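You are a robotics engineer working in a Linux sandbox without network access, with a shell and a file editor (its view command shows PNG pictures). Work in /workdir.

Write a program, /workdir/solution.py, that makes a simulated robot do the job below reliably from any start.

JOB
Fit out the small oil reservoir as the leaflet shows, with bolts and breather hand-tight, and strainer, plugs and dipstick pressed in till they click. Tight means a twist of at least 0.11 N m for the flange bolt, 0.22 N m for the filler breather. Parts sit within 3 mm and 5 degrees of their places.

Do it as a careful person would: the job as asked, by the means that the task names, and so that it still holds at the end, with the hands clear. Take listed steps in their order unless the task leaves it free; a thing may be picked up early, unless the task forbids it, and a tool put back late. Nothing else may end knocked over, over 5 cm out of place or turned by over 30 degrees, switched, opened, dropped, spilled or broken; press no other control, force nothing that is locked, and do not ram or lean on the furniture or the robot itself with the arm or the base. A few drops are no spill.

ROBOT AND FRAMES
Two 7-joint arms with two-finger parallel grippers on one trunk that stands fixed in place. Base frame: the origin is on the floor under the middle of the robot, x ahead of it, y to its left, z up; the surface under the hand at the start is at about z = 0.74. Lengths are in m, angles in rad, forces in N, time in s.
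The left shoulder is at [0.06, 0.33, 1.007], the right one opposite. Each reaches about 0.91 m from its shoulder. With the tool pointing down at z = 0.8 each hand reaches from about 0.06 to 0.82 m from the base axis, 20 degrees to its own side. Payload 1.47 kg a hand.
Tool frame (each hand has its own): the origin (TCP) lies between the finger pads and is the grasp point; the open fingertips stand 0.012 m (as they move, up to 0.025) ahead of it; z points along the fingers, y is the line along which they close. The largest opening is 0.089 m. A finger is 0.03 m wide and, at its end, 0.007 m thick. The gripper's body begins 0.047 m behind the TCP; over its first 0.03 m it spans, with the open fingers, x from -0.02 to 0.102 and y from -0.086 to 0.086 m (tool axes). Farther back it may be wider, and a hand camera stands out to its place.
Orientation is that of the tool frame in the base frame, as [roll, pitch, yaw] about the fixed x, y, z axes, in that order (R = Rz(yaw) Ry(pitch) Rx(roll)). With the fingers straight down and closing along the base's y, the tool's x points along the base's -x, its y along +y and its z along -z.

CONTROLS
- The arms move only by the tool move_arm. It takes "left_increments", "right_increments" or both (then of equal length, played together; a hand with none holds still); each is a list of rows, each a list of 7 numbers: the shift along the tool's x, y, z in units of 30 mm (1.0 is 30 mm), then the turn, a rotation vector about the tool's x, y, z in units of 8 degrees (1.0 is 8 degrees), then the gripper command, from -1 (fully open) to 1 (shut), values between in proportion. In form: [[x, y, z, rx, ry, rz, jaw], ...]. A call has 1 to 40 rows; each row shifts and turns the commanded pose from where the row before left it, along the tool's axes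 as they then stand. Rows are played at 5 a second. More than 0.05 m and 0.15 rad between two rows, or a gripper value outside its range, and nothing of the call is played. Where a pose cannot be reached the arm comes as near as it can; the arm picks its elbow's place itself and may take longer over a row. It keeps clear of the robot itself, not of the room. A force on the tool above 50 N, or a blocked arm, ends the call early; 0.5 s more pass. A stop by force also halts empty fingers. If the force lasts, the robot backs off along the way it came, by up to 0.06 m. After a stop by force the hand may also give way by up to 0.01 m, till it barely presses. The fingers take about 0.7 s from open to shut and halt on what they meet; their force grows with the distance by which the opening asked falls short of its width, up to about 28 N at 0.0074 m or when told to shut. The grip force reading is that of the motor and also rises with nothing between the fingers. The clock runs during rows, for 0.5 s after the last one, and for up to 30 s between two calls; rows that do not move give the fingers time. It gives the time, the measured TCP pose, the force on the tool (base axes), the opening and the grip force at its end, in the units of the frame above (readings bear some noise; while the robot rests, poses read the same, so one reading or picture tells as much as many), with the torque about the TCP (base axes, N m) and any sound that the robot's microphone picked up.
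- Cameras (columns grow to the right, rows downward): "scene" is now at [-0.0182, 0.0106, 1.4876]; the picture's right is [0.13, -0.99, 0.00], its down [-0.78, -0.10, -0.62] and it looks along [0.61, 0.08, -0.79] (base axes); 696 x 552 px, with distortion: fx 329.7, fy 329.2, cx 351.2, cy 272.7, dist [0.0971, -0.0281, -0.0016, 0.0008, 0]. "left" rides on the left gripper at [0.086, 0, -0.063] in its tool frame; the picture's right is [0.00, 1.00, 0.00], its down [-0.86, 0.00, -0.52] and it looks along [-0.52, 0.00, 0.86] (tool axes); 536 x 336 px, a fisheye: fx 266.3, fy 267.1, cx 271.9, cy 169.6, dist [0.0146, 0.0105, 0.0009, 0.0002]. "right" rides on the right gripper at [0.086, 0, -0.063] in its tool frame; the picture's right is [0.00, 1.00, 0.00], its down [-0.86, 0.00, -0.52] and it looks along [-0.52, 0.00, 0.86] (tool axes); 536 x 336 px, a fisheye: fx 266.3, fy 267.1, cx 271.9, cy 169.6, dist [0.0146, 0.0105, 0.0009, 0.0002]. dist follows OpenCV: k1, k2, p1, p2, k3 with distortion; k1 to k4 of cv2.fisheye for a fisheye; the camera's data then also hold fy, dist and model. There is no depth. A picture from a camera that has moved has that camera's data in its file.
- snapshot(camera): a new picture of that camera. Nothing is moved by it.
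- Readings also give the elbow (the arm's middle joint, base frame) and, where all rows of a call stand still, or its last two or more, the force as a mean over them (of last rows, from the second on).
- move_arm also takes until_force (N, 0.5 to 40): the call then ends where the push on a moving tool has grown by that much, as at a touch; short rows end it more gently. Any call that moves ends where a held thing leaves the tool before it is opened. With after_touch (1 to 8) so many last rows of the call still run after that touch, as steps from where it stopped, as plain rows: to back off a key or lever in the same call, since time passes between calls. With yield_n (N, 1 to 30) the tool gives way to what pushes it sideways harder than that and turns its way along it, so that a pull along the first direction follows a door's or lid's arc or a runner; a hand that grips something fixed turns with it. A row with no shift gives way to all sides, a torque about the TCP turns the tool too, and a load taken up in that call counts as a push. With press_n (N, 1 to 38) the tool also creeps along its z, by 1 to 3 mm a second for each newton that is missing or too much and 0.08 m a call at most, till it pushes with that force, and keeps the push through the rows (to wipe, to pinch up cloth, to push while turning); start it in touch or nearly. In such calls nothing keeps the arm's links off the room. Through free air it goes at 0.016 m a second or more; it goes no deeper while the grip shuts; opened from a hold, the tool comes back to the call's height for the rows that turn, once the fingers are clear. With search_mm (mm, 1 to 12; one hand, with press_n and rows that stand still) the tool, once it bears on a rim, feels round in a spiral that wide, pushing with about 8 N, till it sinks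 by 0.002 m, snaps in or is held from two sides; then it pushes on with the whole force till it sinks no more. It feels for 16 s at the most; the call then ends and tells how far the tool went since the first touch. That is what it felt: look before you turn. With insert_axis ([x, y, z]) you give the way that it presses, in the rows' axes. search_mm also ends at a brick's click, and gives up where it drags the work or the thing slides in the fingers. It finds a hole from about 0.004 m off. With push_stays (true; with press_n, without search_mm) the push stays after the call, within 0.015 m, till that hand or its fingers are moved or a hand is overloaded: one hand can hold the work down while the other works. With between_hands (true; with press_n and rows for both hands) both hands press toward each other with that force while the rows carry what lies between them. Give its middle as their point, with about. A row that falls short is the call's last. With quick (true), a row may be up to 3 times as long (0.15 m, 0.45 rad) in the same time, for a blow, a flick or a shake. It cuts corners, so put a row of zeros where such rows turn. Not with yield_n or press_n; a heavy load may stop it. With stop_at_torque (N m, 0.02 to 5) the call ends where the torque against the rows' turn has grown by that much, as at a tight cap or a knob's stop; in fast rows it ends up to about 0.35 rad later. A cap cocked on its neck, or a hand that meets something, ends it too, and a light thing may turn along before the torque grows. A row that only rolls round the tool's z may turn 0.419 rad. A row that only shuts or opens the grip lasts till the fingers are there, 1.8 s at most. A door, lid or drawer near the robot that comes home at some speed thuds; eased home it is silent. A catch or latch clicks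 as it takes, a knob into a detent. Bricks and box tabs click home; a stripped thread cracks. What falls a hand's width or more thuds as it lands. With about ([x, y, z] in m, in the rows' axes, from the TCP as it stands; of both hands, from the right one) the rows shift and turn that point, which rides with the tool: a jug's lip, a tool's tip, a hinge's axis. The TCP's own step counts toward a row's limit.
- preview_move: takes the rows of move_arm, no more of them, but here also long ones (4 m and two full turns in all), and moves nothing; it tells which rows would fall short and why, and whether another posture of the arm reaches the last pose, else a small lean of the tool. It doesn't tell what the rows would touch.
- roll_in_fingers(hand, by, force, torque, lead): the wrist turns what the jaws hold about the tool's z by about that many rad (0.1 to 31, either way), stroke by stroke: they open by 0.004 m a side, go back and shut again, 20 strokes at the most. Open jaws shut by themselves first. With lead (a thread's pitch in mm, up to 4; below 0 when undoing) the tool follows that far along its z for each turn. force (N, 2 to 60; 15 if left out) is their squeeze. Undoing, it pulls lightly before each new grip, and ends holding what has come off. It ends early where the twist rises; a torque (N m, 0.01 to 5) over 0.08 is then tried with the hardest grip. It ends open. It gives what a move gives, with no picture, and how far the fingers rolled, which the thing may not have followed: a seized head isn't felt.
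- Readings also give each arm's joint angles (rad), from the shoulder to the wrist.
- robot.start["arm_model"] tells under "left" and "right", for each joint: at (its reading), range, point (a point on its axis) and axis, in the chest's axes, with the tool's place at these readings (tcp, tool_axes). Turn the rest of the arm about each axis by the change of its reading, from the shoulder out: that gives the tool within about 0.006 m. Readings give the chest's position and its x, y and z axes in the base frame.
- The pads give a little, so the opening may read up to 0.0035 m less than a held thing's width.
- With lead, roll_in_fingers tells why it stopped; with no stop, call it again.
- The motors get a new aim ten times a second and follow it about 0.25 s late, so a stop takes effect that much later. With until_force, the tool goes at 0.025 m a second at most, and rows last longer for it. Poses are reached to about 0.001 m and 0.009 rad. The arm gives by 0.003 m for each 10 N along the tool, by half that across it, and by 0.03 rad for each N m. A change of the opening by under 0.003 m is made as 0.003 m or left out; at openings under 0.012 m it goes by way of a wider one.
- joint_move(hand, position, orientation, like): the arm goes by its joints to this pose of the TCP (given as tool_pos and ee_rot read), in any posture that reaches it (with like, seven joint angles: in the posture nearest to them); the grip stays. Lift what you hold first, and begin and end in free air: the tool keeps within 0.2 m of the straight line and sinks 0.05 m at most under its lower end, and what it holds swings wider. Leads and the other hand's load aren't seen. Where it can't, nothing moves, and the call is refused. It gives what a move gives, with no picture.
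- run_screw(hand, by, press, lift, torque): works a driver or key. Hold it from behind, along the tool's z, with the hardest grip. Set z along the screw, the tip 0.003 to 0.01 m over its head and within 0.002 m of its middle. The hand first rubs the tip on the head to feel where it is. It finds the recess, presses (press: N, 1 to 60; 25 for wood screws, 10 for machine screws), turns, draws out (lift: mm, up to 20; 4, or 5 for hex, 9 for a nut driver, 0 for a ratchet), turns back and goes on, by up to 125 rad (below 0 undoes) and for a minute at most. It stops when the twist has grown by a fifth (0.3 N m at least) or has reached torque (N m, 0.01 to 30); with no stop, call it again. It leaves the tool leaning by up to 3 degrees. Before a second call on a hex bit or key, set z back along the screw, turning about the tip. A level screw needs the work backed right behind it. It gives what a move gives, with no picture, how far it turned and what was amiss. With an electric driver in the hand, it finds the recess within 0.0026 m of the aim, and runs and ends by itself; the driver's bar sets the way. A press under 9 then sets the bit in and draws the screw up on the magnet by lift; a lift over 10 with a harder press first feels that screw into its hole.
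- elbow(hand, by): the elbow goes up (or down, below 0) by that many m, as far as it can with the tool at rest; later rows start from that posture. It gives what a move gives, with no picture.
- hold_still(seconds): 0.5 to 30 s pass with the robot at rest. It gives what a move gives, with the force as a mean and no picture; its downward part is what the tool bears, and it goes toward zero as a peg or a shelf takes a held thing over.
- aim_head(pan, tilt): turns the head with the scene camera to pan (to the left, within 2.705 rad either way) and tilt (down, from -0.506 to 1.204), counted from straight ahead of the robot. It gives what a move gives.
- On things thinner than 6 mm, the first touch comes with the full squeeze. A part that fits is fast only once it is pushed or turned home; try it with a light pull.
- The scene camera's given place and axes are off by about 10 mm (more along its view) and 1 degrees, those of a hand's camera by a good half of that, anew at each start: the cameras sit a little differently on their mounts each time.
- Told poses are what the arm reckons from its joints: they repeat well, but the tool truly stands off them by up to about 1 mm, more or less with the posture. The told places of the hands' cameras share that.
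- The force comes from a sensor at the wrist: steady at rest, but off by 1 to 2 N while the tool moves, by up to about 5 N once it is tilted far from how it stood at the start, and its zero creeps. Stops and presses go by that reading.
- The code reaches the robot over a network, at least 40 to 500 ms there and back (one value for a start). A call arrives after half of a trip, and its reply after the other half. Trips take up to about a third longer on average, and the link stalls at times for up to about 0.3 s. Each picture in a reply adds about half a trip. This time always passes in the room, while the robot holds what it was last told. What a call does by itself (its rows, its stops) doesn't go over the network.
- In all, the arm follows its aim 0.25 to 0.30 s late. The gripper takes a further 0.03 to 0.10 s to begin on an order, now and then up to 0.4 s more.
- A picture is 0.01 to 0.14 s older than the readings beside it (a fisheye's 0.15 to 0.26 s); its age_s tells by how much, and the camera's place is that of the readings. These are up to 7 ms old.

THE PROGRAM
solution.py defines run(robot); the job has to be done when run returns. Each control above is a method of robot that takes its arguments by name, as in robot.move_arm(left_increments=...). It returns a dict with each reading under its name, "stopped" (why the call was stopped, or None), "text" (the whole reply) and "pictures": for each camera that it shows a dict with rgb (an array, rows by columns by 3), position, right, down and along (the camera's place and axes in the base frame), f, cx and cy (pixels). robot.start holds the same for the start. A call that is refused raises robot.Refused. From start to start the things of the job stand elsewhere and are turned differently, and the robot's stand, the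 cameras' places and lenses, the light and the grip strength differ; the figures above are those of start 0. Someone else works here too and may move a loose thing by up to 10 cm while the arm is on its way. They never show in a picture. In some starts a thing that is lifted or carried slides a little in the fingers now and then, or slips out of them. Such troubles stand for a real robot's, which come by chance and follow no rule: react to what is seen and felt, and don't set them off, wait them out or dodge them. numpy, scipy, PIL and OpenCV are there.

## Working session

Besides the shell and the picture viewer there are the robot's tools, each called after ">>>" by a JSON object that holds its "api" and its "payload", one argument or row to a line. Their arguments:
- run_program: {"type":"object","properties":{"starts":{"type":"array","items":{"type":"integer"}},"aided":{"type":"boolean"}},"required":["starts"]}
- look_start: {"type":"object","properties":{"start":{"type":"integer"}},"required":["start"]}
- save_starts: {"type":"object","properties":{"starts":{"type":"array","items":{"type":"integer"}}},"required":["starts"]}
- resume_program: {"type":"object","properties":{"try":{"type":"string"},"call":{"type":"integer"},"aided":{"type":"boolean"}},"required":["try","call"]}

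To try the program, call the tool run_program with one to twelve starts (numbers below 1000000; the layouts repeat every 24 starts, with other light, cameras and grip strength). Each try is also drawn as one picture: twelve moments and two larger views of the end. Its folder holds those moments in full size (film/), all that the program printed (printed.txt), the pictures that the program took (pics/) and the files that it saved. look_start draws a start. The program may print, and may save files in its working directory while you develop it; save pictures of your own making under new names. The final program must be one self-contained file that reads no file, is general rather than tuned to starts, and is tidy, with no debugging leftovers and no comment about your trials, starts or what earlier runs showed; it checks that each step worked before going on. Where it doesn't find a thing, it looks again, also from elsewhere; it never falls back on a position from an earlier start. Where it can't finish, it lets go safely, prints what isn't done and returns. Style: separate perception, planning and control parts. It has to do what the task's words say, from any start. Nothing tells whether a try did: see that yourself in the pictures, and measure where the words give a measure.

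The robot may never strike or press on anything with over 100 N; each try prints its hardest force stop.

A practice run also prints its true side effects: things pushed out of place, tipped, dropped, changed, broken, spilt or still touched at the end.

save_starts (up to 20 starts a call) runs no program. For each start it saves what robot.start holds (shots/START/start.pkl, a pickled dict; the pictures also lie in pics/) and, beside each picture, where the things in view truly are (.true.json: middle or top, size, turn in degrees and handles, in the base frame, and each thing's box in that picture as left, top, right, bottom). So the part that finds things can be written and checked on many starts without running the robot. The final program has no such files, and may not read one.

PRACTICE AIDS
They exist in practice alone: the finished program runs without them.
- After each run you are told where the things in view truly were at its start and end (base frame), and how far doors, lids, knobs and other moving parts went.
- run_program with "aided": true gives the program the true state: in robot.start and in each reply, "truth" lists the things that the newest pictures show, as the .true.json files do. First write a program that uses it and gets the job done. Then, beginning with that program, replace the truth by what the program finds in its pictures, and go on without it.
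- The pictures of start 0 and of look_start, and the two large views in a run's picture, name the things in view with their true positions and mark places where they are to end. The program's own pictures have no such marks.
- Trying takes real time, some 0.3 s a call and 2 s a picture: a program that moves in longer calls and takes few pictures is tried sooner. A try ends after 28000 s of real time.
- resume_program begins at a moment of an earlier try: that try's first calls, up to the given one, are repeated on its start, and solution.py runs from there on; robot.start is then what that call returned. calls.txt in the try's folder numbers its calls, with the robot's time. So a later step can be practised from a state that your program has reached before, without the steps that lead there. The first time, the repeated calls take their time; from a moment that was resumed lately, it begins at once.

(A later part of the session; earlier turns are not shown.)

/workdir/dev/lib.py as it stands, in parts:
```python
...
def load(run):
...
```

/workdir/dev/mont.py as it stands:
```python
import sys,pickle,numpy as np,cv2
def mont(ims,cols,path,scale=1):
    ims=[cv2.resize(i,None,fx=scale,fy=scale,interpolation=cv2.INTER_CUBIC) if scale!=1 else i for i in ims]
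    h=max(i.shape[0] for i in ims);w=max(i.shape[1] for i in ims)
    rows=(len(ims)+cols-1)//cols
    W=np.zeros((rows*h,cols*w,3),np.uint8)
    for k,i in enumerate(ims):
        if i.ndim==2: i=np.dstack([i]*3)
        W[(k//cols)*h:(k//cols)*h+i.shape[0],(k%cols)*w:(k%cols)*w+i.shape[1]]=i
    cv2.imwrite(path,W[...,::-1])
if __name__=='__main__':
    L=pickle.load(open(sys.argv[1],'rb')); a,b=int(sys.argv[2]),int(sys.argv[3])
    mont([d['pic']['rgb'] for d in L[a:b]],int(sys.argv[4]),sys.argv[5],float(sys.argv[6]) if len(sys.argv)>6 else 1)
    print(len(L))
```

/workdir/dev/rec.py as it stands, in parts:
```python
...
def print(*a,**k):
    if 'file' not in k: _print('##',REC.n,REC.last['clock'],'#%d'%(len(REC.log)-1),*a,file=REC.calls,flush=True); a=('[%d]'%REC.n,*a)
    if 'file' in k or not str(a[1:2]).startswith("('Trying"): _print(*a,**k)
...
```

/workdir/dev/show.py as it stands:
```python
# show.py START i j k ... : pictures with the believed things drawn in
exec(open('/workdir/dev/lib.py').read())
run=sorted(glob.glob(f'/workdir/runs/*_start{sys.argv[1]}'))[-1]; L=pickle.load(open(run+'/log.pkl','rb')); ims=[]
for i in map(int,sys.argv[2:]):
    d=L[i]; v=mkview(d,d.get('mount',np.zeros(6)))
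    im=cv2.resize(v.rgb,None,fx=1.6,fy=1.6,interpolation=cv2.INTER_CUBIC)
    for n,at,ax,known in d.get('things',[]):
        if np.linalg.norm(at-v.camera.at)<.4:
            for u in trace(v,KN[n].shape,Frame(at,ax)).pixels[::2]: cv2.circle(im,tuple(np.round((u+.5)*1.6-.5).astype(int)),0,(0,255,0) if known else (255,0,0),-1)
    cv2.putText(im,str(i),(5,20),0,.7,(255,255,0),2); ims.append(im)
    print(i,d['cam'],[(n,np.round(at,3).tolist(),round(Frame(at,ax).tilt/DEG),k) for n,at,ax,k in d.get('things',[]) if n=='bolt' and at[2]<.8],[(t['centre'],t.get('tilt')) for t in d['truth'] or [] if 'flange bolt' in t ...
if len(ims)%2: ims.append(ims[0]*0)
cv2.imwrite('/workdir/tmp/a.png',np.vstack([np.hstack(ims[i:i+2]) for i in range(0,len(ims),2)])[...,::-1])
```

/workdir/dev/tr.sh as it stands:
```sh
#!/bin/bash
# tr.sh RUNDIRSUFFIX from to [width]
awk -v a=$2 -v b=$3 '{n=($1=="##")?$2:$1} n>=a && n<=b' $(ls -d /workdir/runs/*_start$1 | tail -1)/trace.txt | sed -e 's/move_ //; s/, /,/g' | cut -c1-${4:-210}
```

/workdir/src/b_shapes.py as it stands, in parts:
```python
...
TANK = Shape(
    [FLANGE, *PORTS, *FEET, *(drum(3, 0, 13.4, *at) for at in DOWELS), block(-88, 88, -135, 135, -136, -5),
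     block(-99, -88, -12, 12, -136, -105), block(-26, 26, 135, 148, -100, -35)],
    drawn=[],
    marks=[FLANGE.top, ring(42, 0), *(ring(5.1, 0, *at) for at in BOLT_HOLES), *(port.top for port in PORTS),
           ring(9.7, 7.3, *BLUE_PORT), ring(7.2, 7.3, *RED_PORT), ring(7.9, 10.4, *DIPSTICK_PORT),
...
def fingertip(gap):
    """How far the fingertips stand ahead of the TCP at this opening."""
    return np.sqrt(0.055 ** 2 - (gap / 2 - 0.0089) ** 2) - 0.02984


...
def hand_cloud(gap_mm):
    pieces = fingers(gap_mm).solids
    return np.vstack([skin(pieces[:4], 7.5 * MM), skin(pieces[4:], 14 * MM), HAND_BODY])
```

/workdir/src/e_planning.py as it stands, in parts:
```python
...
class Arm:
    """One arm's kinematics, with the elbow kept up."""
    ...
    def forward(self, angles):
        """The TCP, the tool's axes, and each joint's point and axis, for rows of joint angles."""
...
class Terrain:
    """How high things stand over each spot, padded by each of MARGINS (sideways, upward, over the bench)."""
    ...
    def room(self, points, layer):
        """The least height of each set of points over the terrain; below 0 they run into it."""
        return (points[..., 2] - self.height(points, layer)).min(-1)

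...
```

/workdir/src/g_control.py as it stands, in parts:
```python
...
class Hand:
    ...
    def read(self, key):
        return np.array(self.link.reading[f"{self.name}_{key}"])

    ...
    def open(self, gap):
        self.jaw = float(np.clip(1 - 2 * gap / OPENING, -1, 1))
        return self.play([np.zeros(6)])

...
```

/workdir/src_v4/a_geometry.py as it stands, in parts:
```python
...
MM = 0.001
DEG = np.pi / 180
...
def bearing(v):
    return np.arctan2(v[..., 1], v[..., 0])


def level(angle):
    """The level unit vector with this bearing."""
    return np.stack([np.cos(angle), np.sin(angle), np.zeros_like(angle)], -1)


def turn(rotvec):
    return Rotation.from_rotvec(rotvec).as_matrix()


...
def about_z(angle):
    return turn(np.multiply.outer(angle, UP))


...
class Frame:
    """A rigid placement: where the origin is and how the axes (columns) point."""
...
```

View /workdir/tmp/a.png

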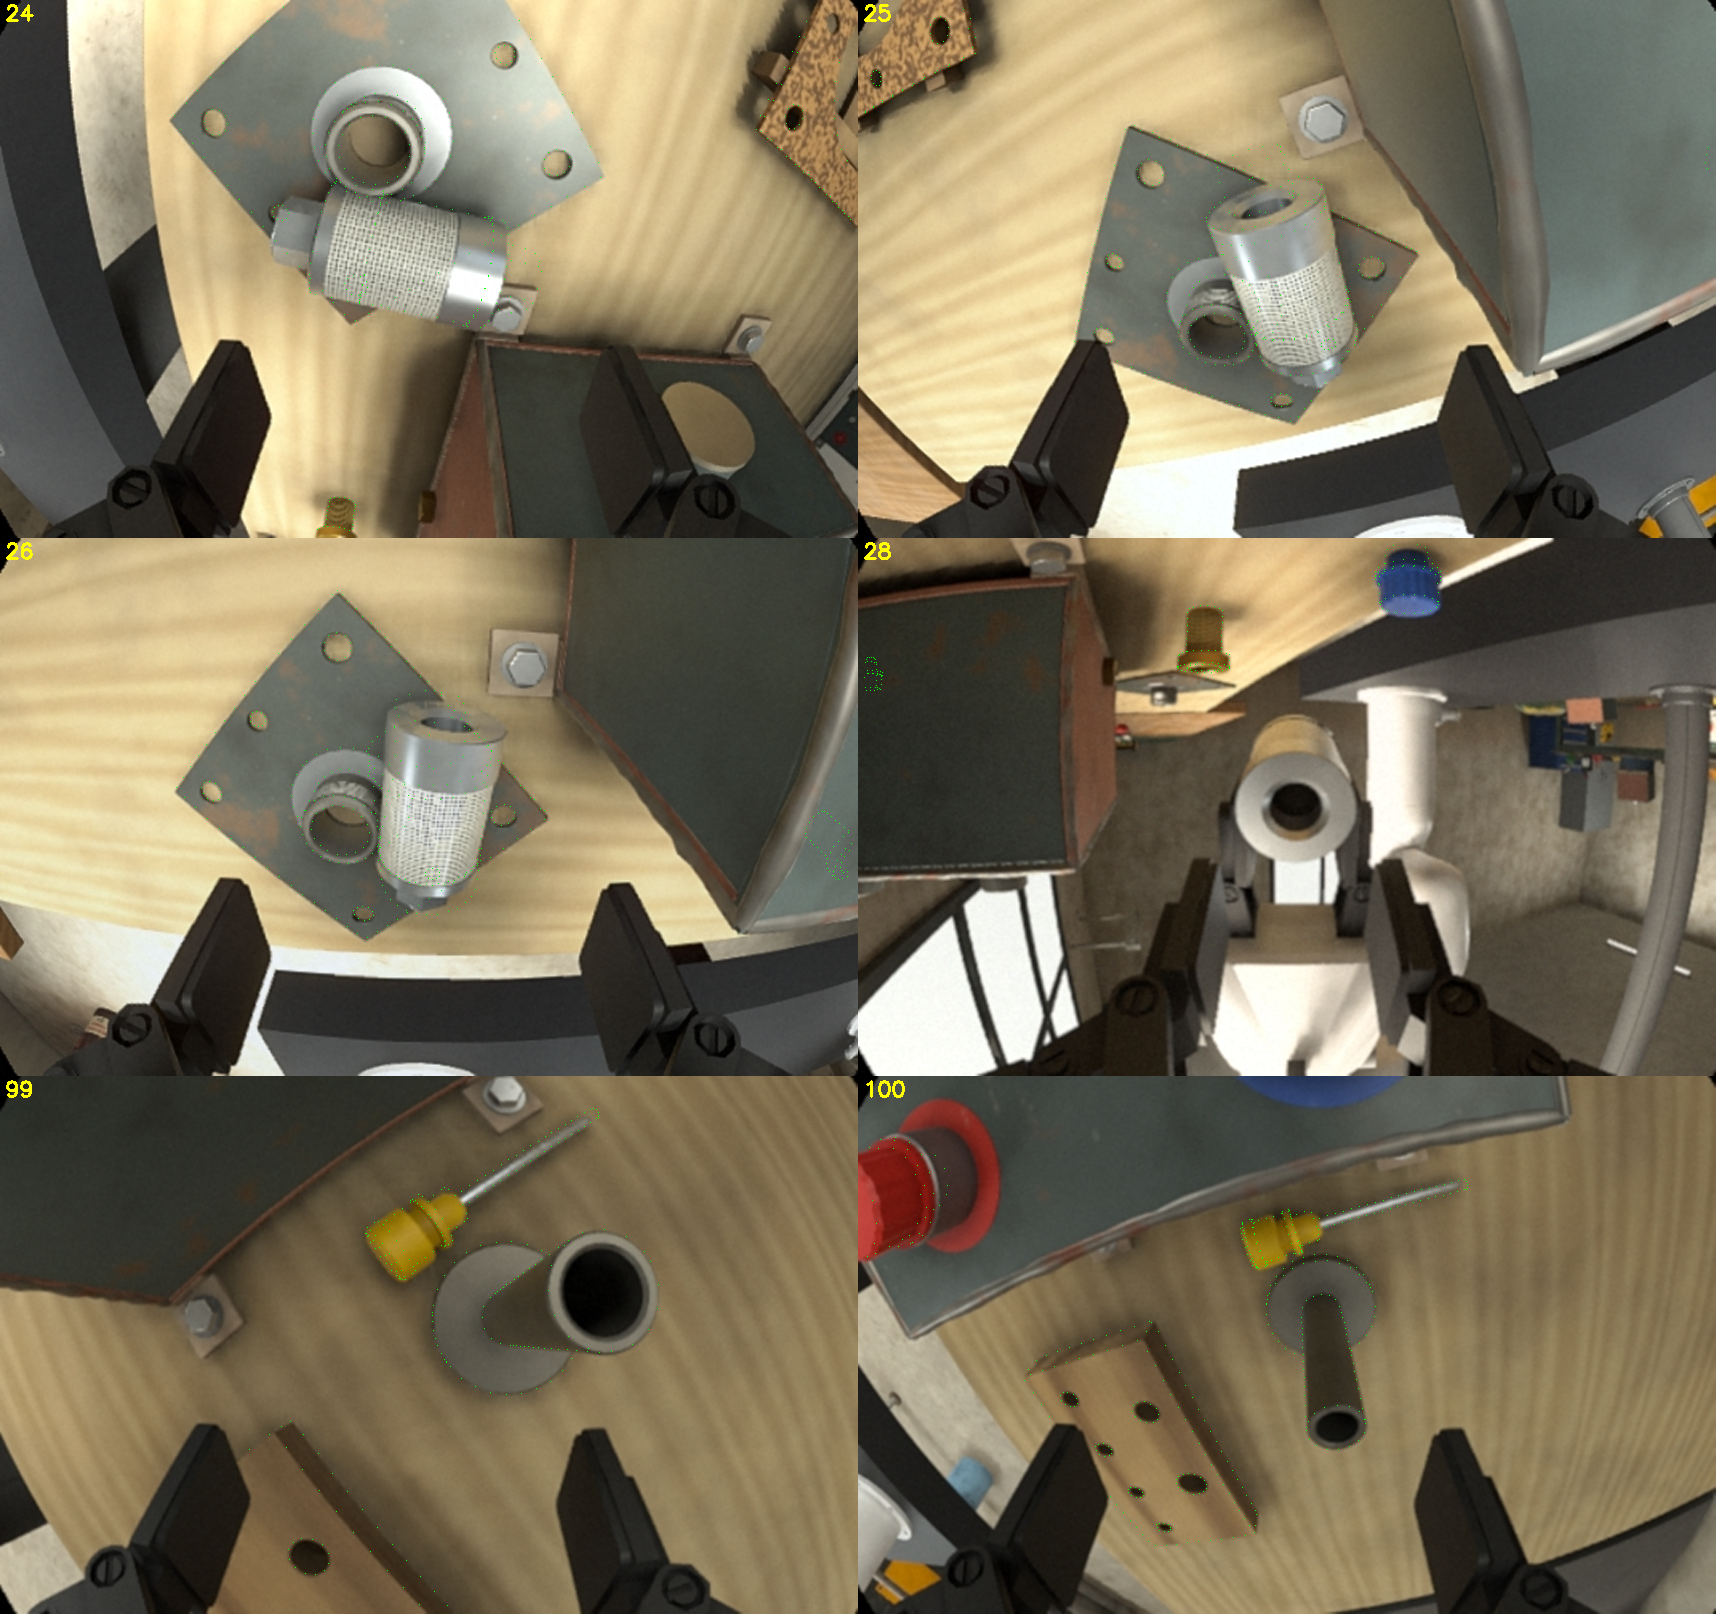

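```bash
cd /workdir && cat > dev/t41.py <<'EOF'
exec(open('dev/lib.py').read())
st=pickle.load(open('/workdir/shots/12/start.pkl','rb')); a=Arm('right',st)
print(a.limits)
q=np.zeros((1,7)); q[0,3]=0.0
at,ax,P,A=a.forward(q); print(at,ax[0]); print(np.c_[P[0],A[0]])
for q4 in(0.2,.3,.4,.467,.55,.62,.8):
    q[0,3]=q4; at,ax,P,A=a.forward(q); print(q4,np.linalg.norm(P[0,5]-P[0,0]),np.linalg.norm(at-P[0,5]))
EOF
OMP_NUM_THREADS=1 python3 dev/t41.py; python3 dev/show.py 132 57 58 >/dev/null
```

```text
[[-3.0543  3.0543]
 [-2.0246  2.0595]
 [-3.0543  3.0543]
 [-0.0524  3.1591]
 [-3.0543  3.0543]
 [-1.6581  3.1067]
 [-3.0543  3.0543]]
[[-0.041  -0.33    1.8894]] [[-1.      0.0001 -0.0001]
 [-0.0001 -1.     -0.    ]
 [-0.0001 -0.      1.    ]]
[[ 0.06   -0.3299  1.0071  0.      0.      1.    ]
 [ 0.06   -0.3299  1.0071 -0.      1.      0.    ]
 [ 0.06   -0.3299  1.3001 -0.0001  0.      1.    ]
 [ 0.1125 -0.3299  1.3001 -0.      1.     -0.    ]
 [ 0.0349 -0.3299  1.6426 -0.     -0.      1.    ]
 [ 0.0349 -0.3299  1.6426  0.0001  1.      0.    ]
 [-0.041  -0.3299  1.7397 -0.0001 -0.      1.    ]]
0.2 0.6456348478691016 0.25815232833728174
0.3 0.6480434849975145 0.25815232833728136
0.4 0.6488434314184176 0.25815232833728197
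0.467 0.6484782287635916 0.25815232833728174
0.55 0.6470237159762197 0.25815232833728113
0.62 0.6449367408182708 0.25815232833728136
0.8 0.6359770971395252 0.2581523283372813
```

```bash
cd /workdir && cat > dev/t42.py <<'EOF'
# general-orientation feasibility near the far wall of layout 12
exec(open('dev/lib.py').read())
st=pickle.load(open('/workdir/shots/12/start.pkl','rb'))
tank=Frame(np.array([.57,.04,.876])); ter=Terrain(.74,[(TANK,tank)])
sh=np.array([.06,-.33,1.007]); rng=np.random.default_rng(0)
def reach(at,R):
    z=R[...,2]; c=at-.247*z; d=sh-c; al=(d*z).sum(-1); rad=np.sqrt((d*d).sum(-1)-al**2)
    return np.hypot(al,rad-.076)
N=400000
az=rng.uniform(-np.pi,np.pi,N); tl=np.arccos(rng.uniform(.15,1,N)); sp=rng.uniform(-np.pi,np.pi,N)
R=turn(level(az)*tl[:,None])@about_z(sp)@np.diag([1,-1,-1.])
for what,gap in(('grasp',25),('nudge',0),('nudge',89)):
    tip=fingertip(gap*MM)
    if what=='grasp': loc=np.c_[rng.uniform(-.013,.013,N),np.zeros(N),tip-rng.uniform(.002,.012,N)]; P=np.array([.676,-.029,.7585])
    else: loc=np.c_[rng.choice([-.015,.015],N),rng.choice([-1,1],N)*(gap/2+7.5)*MM,np.full(N,tip)]; P=np.array([.676+.003,-.029,.7585])
    at=P-(R@loc[...,None])[...,0]; r=reach(at,R); ok=np.flatnonzero(r<.648); C=hand_cloud(gap); good=[]
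    for i in range(0,len(ok),5000):
        o=ok[i:i+5000]; pts=(C.astype('f4')@R[o].astype('f4').transpose(0,2,1))+at[o,None].astype('f4'); good+=list(o[ter.room(pts,0)>0])
    good=np.array(good,int); print(what,gap,len(ok),len(good))
    for i in good[np.argsort(r[good])][:12]:
        print('  reach %.3f tilt %d toward %d  y-axis dip %d  x axis'%(r[i],tl[i]/DEG,bearing(R[i][:,2])/DEG,np.arcsin(R[i][2,1])/DEG),np.round(R[i][:,0],2),np.round(loc[i]*1e3))
    if len(good): print('  least dip',np.abs(np.arcsin(R[good,2,1])).min()/DEG)
EOF
OMP_NUM_THREADS=1 python3 dev/t42.py
```

```text
grasp 25 207195 36
  reach 0.569 tilt 52 toward 91  y-axis dip -52  x axis [1.   0.03 0.01] [-12.   0.  22.]
  reach 0.592 tilt 51 toward 98  y-axis dip -50  x axis [0.98 0.2  0.08] [-10.   0.  22.]
  reach 0.595 tilt 51 toward 99  y-axis dip -51  x axis [0.98 0.21 0.05] [-8.  0. 21.]
  reach 0.597 tilt 49 toward 99  y-axis dip -49  x axis [0.97 0.22 0.06] [-11.   0.  23.]
  reach 0.598 tilt 46 toward 99  y-axis dip -45  x axis [0.94 0.31 0.15] [-13.   0.  20.]
  reach 0.603 tilt 51 toward 102  y-axis dip -51  x axis [ 0.98  0.17 -0.05] [-7.  0. 21.]
  reach 0.603 tilt 45 toward 102  y-axis dip -44  x axis [0.94 0.33 0.12] [-10.   0.  20.]
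  reach 0.609 tilt 54 toward 103  y-axis dip 51  x axis [-0.91 -0.36 -0.21] [ 9.  0. 22.]
  reach 0.609 tilt 47 toward 104  y-axis dip -47  x axis [0.93 0.35 0.12] [-7.  0. 19.]
  reach 0.610 tilt 50 toward 103  y-axis dip -48  x axis [0.9  0.38 0.19] [-9.  0. 23.]
  reach 0.614 tilt 48 toward 104  y-axis dip -48  x axis [0.94 0.32 0.1 ] [-13.   0.  21.]
  reach 0.615 tilt 51 toward 105  y-axis dip -50  x axis [0.95 0.32 0.06] [-7.  0. 22.]
  least dip 39.12684261306966
nudge 0 204067 971
  reach 0.546 tilt 60 toward 82  y-axis dip -59  x axis [ 0.98 -0.18 -0.1 ] [-15.   8.  24.]
  reach 0.547 tilt 58 toward 83  y-axis dip -58  x axis [ 0.99 -0.15 -0.05] [-15.   8.  24.]
  reach 0.548 tilt 60 toward 83  y-axis dip -60  x axis [ 0.98 -0.16 -0.08] [-15.   8.  24.]
  reach 0.549 tilt 55 toward 83  y-axis dip -55  x axis [ 1.   -0.08  0.05] [-15.  -8.  24.]
  reach 0.549 tilt 64 toward 83  y-axis dip -64  x axis [ 0.99 -0.11  0.  ] [-15.   8.  24.]
  reach 0.549 tilt 62 toward 83  y-axis dip -61  x axis [ 0.97 -0.18 -0.14] [-15.   8.  24.]
  reach 0.550 tilt 50 toward 83  y-axis dip -50  x axis [ 0.99 -0.13 -0.03] [-15.  -8.  24.]
  reach 0.550 tilt 64 toward 83  y-axis dip -62  x axis [ 0.98 -0.18 -0.13] [-15.   8.  24.]
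  reach 0.554 tilt 60 toward 84  y-axis dip -56  x axis [ 0.94 -0.24 -0.26] [-15.   8.  24.]
  reach 0.555 tilt 60 toward 84  y-axis dip -55  x axis [ 0.93 -0.24 -0.28] [-15.   8.  24.]
  reach 0.556 tilt 58 toward 85  y-axis dip -57  x axis [ 0.97 -0.18 -0.16] [-15.   8.  24.]
  reach 0.556 tilt 53 toward 86  y-axis dip -52  x axis [ 0.98 -0.17 -0.14] [-15.  -8.  24.]
  least dip 3.3969080719320055
nudge 89 203954 443
  reach 0.579 tilt 73 toward 91  y-axis dip -73  x axis [1.   0.03 0.01] [-15.  52.  12.]
  reach 0.583 tilt 59 toward 85  y-axis dip -44  x axis [ 0.79 -0.36 -0.49] [-15.  52.  12.]
  reach 0.584 tilt 15 toward 68  y-axis dip 10  x axis [-0.91 -0.38 -0.19] [15. 52. 12.]
  reach 0.586 tilt 59 toward 86  y-axis dip -46  x axis [ 0.81 -0.33 -0.48] [-15.  52.  12.]
  reach 0.587 tilt 59 toward 86  y-axis dip -43  x axis [ 0.78 -0.35 -0.52] [-15.  52.  12.]
  reach 0.587 tilt 52 toward 86  y-axis dip -42  x axis [ 0.83 -0.37 -0.42] [-15.  52.  12.]
  reach 0.588 tilt 67 toward 86  y-axis dip -50  x axis [ 0.82 -0.26 -0.51] [-15.  52.  12.]
  reach 0.590 tilt 58 toward 88  y-axis dip -47  x axis [ 0.86 -0.29 -0.43] [-15.  52.  12.]
  reach 0.591 tilt 53 toward 87  y-axis dip -41  x axis [ 0.81 -0.37 -0.45] [-15.  52.  12.]
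  reach 0.593 tilt 49 toward 87  y-axis dip -40  x axis [ 0.83 -0.38 -0.41] [-15.  52.  12.]
  reach 0.594 tilt 67 toward 87  y-axis dip -47  x axis [ 0.78 -0.27 -0.56] [-15.  52.  12.]
  reach 0.594 tilt 56 toward 88  y-axis dip -42  x axis [ 0.81 -0.34 -0.47] [-15.  52.  12.]
  least dip 0.19761812119817404
```

View /workdir/tmp/a.png

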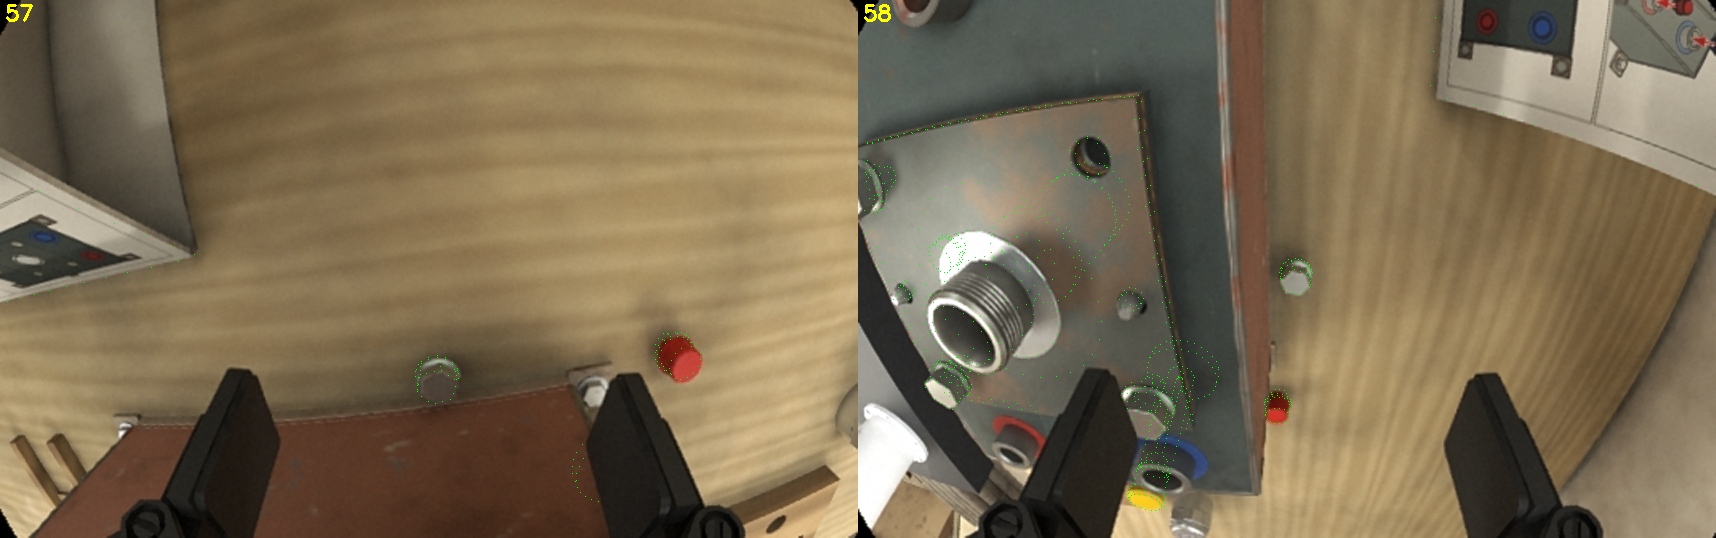

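```bash
cd /workdir && dev/tr.sh 145 414 419 300; dev/tr.sh 145 736 752 300; dev/tr.sh 145 186 191 300;  dev/tr.sh 148 321 325 300; OMP_NUM_THREADS=1 python3 dev/show.py 145 36 37 38 78 115 116 178 179 | cut -c1-420
```

```text
414 snapshot right #78 
## 414 949.8 #78 measured bolt 0.786 0.501
## 414 949.8 #78 plan bolt right -10.0 3.236 False True 0.477 err [-0.1,0.7,-0.9] tilt 0/0
415 959.3 r 1  [0.6852,-0.0717,0.9263] [3.137,-0.002,1.711] F [-0.4,0.8,-0.7] T [-0.09,-0.09,0.02] g 0.0888 q [-0.0,1.0,1.0,0.9,-0.8,1.5,-1.0]  
416 963.4 r 16  [0.6925,-0.1252,0.9049] [3.138,0.168,0.049] F [-0.1,0.4,-0.5] T [-0.05,-0.03,0.04] g 0.0888 q [0.2,1.2,0.6,0.4,-0.5,1.8,0.4] {'right hand out of reach,approached as far as the arm can': 'row 15 (row 15: the arm is stretched; short by 0.009 m and 0.052 rad)'} 
## 416 963.4 #78 Trying again: the right arm did not get there: it fell short.
417 964.5 r 1  [0.6927,-0.1256,0.9051] [3.138,0.168,0.049] F [-0.4,0.9,-0.7] T [-0.11,-0.06,0.04] g 0.0888 q [0.2,1.2,0.6,0.4,-0.5,1.8,0.4]  
418 965.7 r 7  [0.6916,-0.1257,0.9113] [-3.138,0.168,0.05] F [-0.3,0.0,-0.6] T [0.02,-0.04,0.03] g 0.0888 q [0.2,1.2,0.6,0.4,-0.5,1.8,0.4] {'right hand out of reach,approached as far as the arm can': 'row 2 (row 2: the arm is stretched; short by 0.007 m and 0.0 rad)'} 
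419 966.9 r 9  [0.6901,-0.1261,0.9157] [3.138,0.167,0.049] F [-0.2,0.8,-0.7] T [-0.1,-0.03,0.04] g 0.0888 q [0.2,1.2,0.6,0.4,-0.5,1.8,0.4] {'right hand out of reach,approached as far as the arm can': 'row 2 (row 2: the arm is stretched; short by 0.013 m and 0.0 rad)'} 
736 1666.2 r 1  [0.6802,-0.179,0.927] [-3.138,-0.005,-1.782] F [-0.4,0.9,-0.4] T [-0.13,-0.07,0.01] g 0.0888 q [0.3,0.6,-0.0,1.3,0.0,1.2,2.0]  
737 1670.2 r 17  [0.695,-0.1279,0.9021] [-3.14,0.171,-0.04] F [-0.9,1.1,-0.4] T [-0.16,-0.12,0.04] g 0.0888 q [0.2,1.1,0.2,0.4,-0.1,1.7,0.4] {'right hand out of reach,approached as far as the arm can': 'row 16 (row 16: the arm is stretched; short by 0.007 m and 0.052 rad)'} 
738 1674.6 r 18 {'until_force': 6} [0.7015,-0.1251,0.8315] [-3.139,0.173,0.003] F [-0.5,0.8,-0.5] T [-0.12,-0.06,0.02] g 0.0888 q [0.2,1.1,0.2,0.6,-0.1,1.5,0.3]  
739 snapshot right #146 
740 1676.6 r 1  [0.7016,-0.125,0.8317] [-3.139,0.173,0.003] F [-0.5,0.8,-0.5] T [-0.13,-0.06,0.02] g 0.0367 q [0.2,1.1,0.2,0.6,-0.1,1.5,0.3]  PART bolt [0.692,-0.126,0.752] [4.3,1.2,80.2] tilt 0
741 1681.6 r 21 {'until_force': 4} [0.7023,-0.1254,0.7811] [3.135,0.171,0.01] F [-0.5,0.7,-0.3] T [-0.11,-0.06,0.03] g 0.0364 q [0.2,1.2,0.2,0.7,-0.1,1.4,0.3]  PART bolt [0.692,-0.126,0.752] [-5.2,0.3,30.4] tilt 0
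742 1682.9 r 2  [0.7012,-0.1254,0.781] [-3.14,0.173,0.004] F [-0.5,0.8,-0.4] T [-0.11,-0.06,0.03] g 0.0364 q [0.2,1.2,0.2,0.7,-0.1,1.4,0.3]  PART bolt [0.692,-0.126,0.752] [-4.1,0.6,30.2] tilt 0
743 1684.4 r 1  [0.7013,-0.1254,0.7812] [-3.14,0.171,0.004] F [-0.5,0.9,-0.4] T [-0.1,-0.07,0.02] g 0.0168 q [0.2,1.2,0.2,0.7,-0.1,1.4,0.3]  PART bolt [0.692,-0.126,0.752] [-4.2,0.6,30.4] tilt 1
744 snapshot right #147 gripped
## 744 1684.4 #147 gripped [-3.7,0.0,30.6] -10.0
745 1687.0 r 7  [0.7016,-0.1254,0.8212] [-3.138,0.18,0.003] F [-0.5,0.8,-0.8] T [-0.11,-0.07,0.03] g 0.0168 q [0.2,1.2,0.2,0.6,-0.1,1.5,0.3]  PART bolt [0.692,-0.126,0.792] [-4.2,0.7,30.4] tilt 1
746 1688.7 r 7  [0.6998,-0.1253,0.8703] [3.136,0.174,0.002] F [-0.4,0.9,-0.5] T [-0.13,-0.07,0.03] g 0.0168 q [0.3,1.2,0.2,0.4,-0.1,1.7,0.3] {'right hand out of reach,approached as far as the arm can': 'row 4 (row 4: the arm is stretched; short by 0.024 m and 0.0 rad)'} PART bolt [0.69,-0.126,0.841]
## 746 1688.7 #147 Trying again: the right arm did not get there: it fell short.
747 1690.0 r 6  [0.698,-0.1269,0.8838] [-3.136,0.173,0.004] F [-1.1,1.3,-0.1] T [-0.19,-0.18,0.04] g 0.0168 q [0.3,1.1,0.1,0.5,-0.0,1.7,0.3] {'right hand out of reach,approached as far as the arm can': 'row 2 (row 2: the arm is stretched; short by 0.008 m and 0.0 rad)'} PART bolt [0.688,-0.128,0.854
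748 1691.2 r 1  [0.6979,-0.1267,0.8833] [-3.136,0.173,0.004] F [-0.4,0.8,-0.6] T [-0.12,-0.05,0.03] g 0.0281 q [0.3,1.1,0.1,0.5,-0.0,1.7,0.3] {'heard': 'thud'} PART bolt [0.621,-0.107,0.882] [-75.5,-19.9,14.6] tilt 0
749 1692.7 r 7  [0.6952,-0.1267,0.8956] [3.138,0.169,0.002] F [-0.5,1.0,-0.5] T [-0.16,-0.07,0.03] g 0.0281 q [0.3,1.2,0.1,0.3,-0.0,1.8,0.3] {'right hand out of reach,approached as far as the arm can': 'row 3 (row 3: the arm is stretched; short by 0.013 m and 0.0 rad)'} PART bolt [0.621,-0.107,0.882
750 1693.9 r 9  [0.6942,-0.1275,0.9056] [-3.134,0.171,0.004] F [-0.5,0.8,-0.4] T [-0.11,-0.06,0.02] g 0.0281 q [0.3,1.2,0.1,0.4,-0.0,1.8,0.3] {'right hand out of reach,approached as far as the arm can': 'row 2 (row 2: the arm is stretched; short by 0.008 m and 0.0 rad)'} PART bolt [0.621,-0.107,0.88
751 1697.1 joint r 0  [0.2596,-0.5498,1.0997] [3.14,-0.004,-0.834] F [-0.7,0.8,-0.3] T [-0.12,-0.11,0.01] g 0.0281 q [-0.8,-0.6,-0.0,2.2,-0.0,1.5,0.0]  PART bolt [0.457,-0.173,0.751] [-147.8,-399.9,347.5] tilt 102
752 1698.5 r 1  [0.2599,-0.5498,1.0998] [3.14,-0.002,-0.834] F [-0.6,0.8,-0.4] T [-0.12,-0.1,0.01] g 0.0888 q [-0.8,-0.6,-0.0,2.2,-0.0,1.5,0.0]  
186 443.3 r 1  [0.6133,-0.3187,0.8182] [-3.138,0.263,-2.407] F [-0.2,0.7,-0.2] T [-0.07,-0.06,-0.01] g 0.0888 q [-0.2,0.4,0.2,2.1,0.2,0.5,2.2]  
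187 445.4 r 6  [0.6131,-0.319,0.8908] [3.135,0.265,-2.41] F [-0.1,0.7,-0.1] T [-0.07,-0.04,-0.01] g 0.0888 q [-0.2,0.2,0.2,2.0,0.2,0.7,2.2]  
188 450.4 r 21  [0.6242,-0.3075,0.8345] [3.14,-0.087,0.003] F [-0.4,0.7,0.0] T [-0.09,-0.09,0.01] g 0.0888 q [-0.4,0.5,0.5,1.9,-0.3,0.7,0.2]  
189 452.4 r 6 {'until_force': 6} [0.6235,-0.3075,0.8235] [3.14,-0.087,0.002] F [-0.3,0.5,0.0] T [-0.05,-0.07,0.02] g 0.0888 q [-0.4,0.5,0.4,1.9,-0.3,0.7,0.2]  
190 snapshot right #38 
## 190 452.4 #38 Trying again: something has moved round the bolt.
191 454.0 r 1  [0.6235,-0.3075,0.8236] [3.14,-0.087,0.002] F [-0.2,0.6,0.0] T [-0.06,-0.05,0.02] g 0.0888 q [-0.4,0.5,0.4,1.9,-0.3,0.7,0.2]  
321 689.7 l 7  [0.4735,-0.0312,0.8203] [-3.136,0.173,-2.816] F [-0.3,0.0,-0.2] T [0.0,-0.05,-0.02] g 0.0184 q [1.1,1.0,-0.7,1.1,-2.7,-1.1,0.8]  PART bolt [0.485,-0.027,0.792] [-7.2,0.5,30.0] tilt 1
322 690.8 l 2  [0.4735,-0.0311,0.8217] [3.138,0.176,-2.817] F [-0.1,0.2,-0.1] T [-0.02,-0.01,-0.03] g 0.0184 q [1.1,1.0,-0.7,1.1,-2.7,-1.1,0.8]  PART bolt [0.485,-0.027,0.793] [-7.0,0.1,30.4] tilt 1
323 692.6 l 40  [0.4929,-0.0221,0.9227] [-3.136,0.171,-2.367] F [0.4,0.4,0.0] T [-0.06,0.04,-0.02] g 0.0184 q [0.9,1.2,-0.8,0.4,-2.5,-1.6,1.3] {'left hand out of reach,approached as far as the arm can': 'row 6 (row 6: joint 6 at its end (1 is at the shoulder); short by 0.004 m and 0.052 rad)'} PART 
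324 693.5 l 1  [0.4928,-0.022,0.9235] [-3.136,0.171,-2.369] F [-0.1,0.2,-0.1] T [-0.04,-0.01,-0.02] g 0.0184 q [0.9,1.2,-0.9,0.4,-2.5,-1.6,1.3]  PART bolt [0.501,-0.014,0.895] [-6.4,0.2,30.0] tilt 1
## 324 693.5 #53 Trying again: the left arm did not get there: it fell short.
325 699.2 l 24  [0.5199,0.3305,0.8052] [-3.141,0.175,0.003] F [0.3,-0.1,-0.7] T [0.02,0.04,-0.02] g 0.0184 q [0.6,1.1,-1.1,1.4,-2.2,-1.4,2.5]  PART bolt [0.508,0.331,0.777] [-6.8,-0.5,29.8] tilt 1
36 right [('bolt', [0.433, -0.169, 0.751], 0, True), ('bolt', [0.692, -0.125, 0.751], 0, True), ('bolt', [0.41, 0.116, 0.751], 0, True), ('bolt', [0.625, -0.308, 0.752], 180, True)] [([0.409, 0.116, 0.752], 0), ([0.692, -0.126, 0.752], 0), ([0.622, -0.308, 0.755], 146), ([0.432, -0.169, 0.752], 0)]
37 right [('bolt', [0.433, -0.169, 0.751], 0, True), ('bolt', [0.692, -0.125, 0.751], 0, True), ('bolt', [0.41, 0.116, 0.751], 0, True), ('bolt', [0.625, -0.308, 0.752], 180, True)] [([0.409, 0.116, 0.752], 0), ([0.622, -0.308, 0.755], 146), ([0.432, -0.169, 0.752], 0)]
38 right [('bolt', [0.433, -0.169, 0.751], 0, True), ('bolt', [0.692, -0.125, 0.751], 0, True), ('bolt', [0.41, 0.116, 0.751], 0, True), ('bolt', [0.623, -0.307, 0.755], 146, True)] [([0.409, 0.116, 0.752], 0), ([0.692, -0.126, 0.752], 0), ([0.622, -0.308, 0.755], 146), ([0.432, -0.169, 0.752], 0)]
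78 right [('bolt', [0.432, -0.169, 0.793], 0, False), ('bolt', [0.692, -0.125, 0.751], 0, True), ('bolt', [0.623, -0.307, 0.755], 147, True)] [([0.692, -0.126, 0.752], 0), ([0.622, -0.308, 0.755], 146), ([0.457, -0.173, 0.751], 102)]
115 right [('bolt', [0.65, -0.206, 0.751], 180, True), ('bolt', [0.692, -0.125, 0.751], 0, True)] [([0.692, -0.126, 0.752], 0), ([0.457, -0.173, 0.751], 102)]
116 right [('bolt', [0.65, -0.206, 0.751], 180, True), ('bolt', [0.692, -0.125, 0.751], 0, True)] [([0.457, -0.173, 0.751], 102)]
178 right [('bolt', [0.69, -0.065, 0.751], 103, True)] [([0.689, -0.067, 0.751], 102), ([0.457, -0.173, 0.751], 102)]
179 right [('bolt', [0.69, -0.065, 0.751], 103, True)] [([0.689, -0.067, 0.751], 102), ([0.457, -0.173, 0.751], 102)]
```

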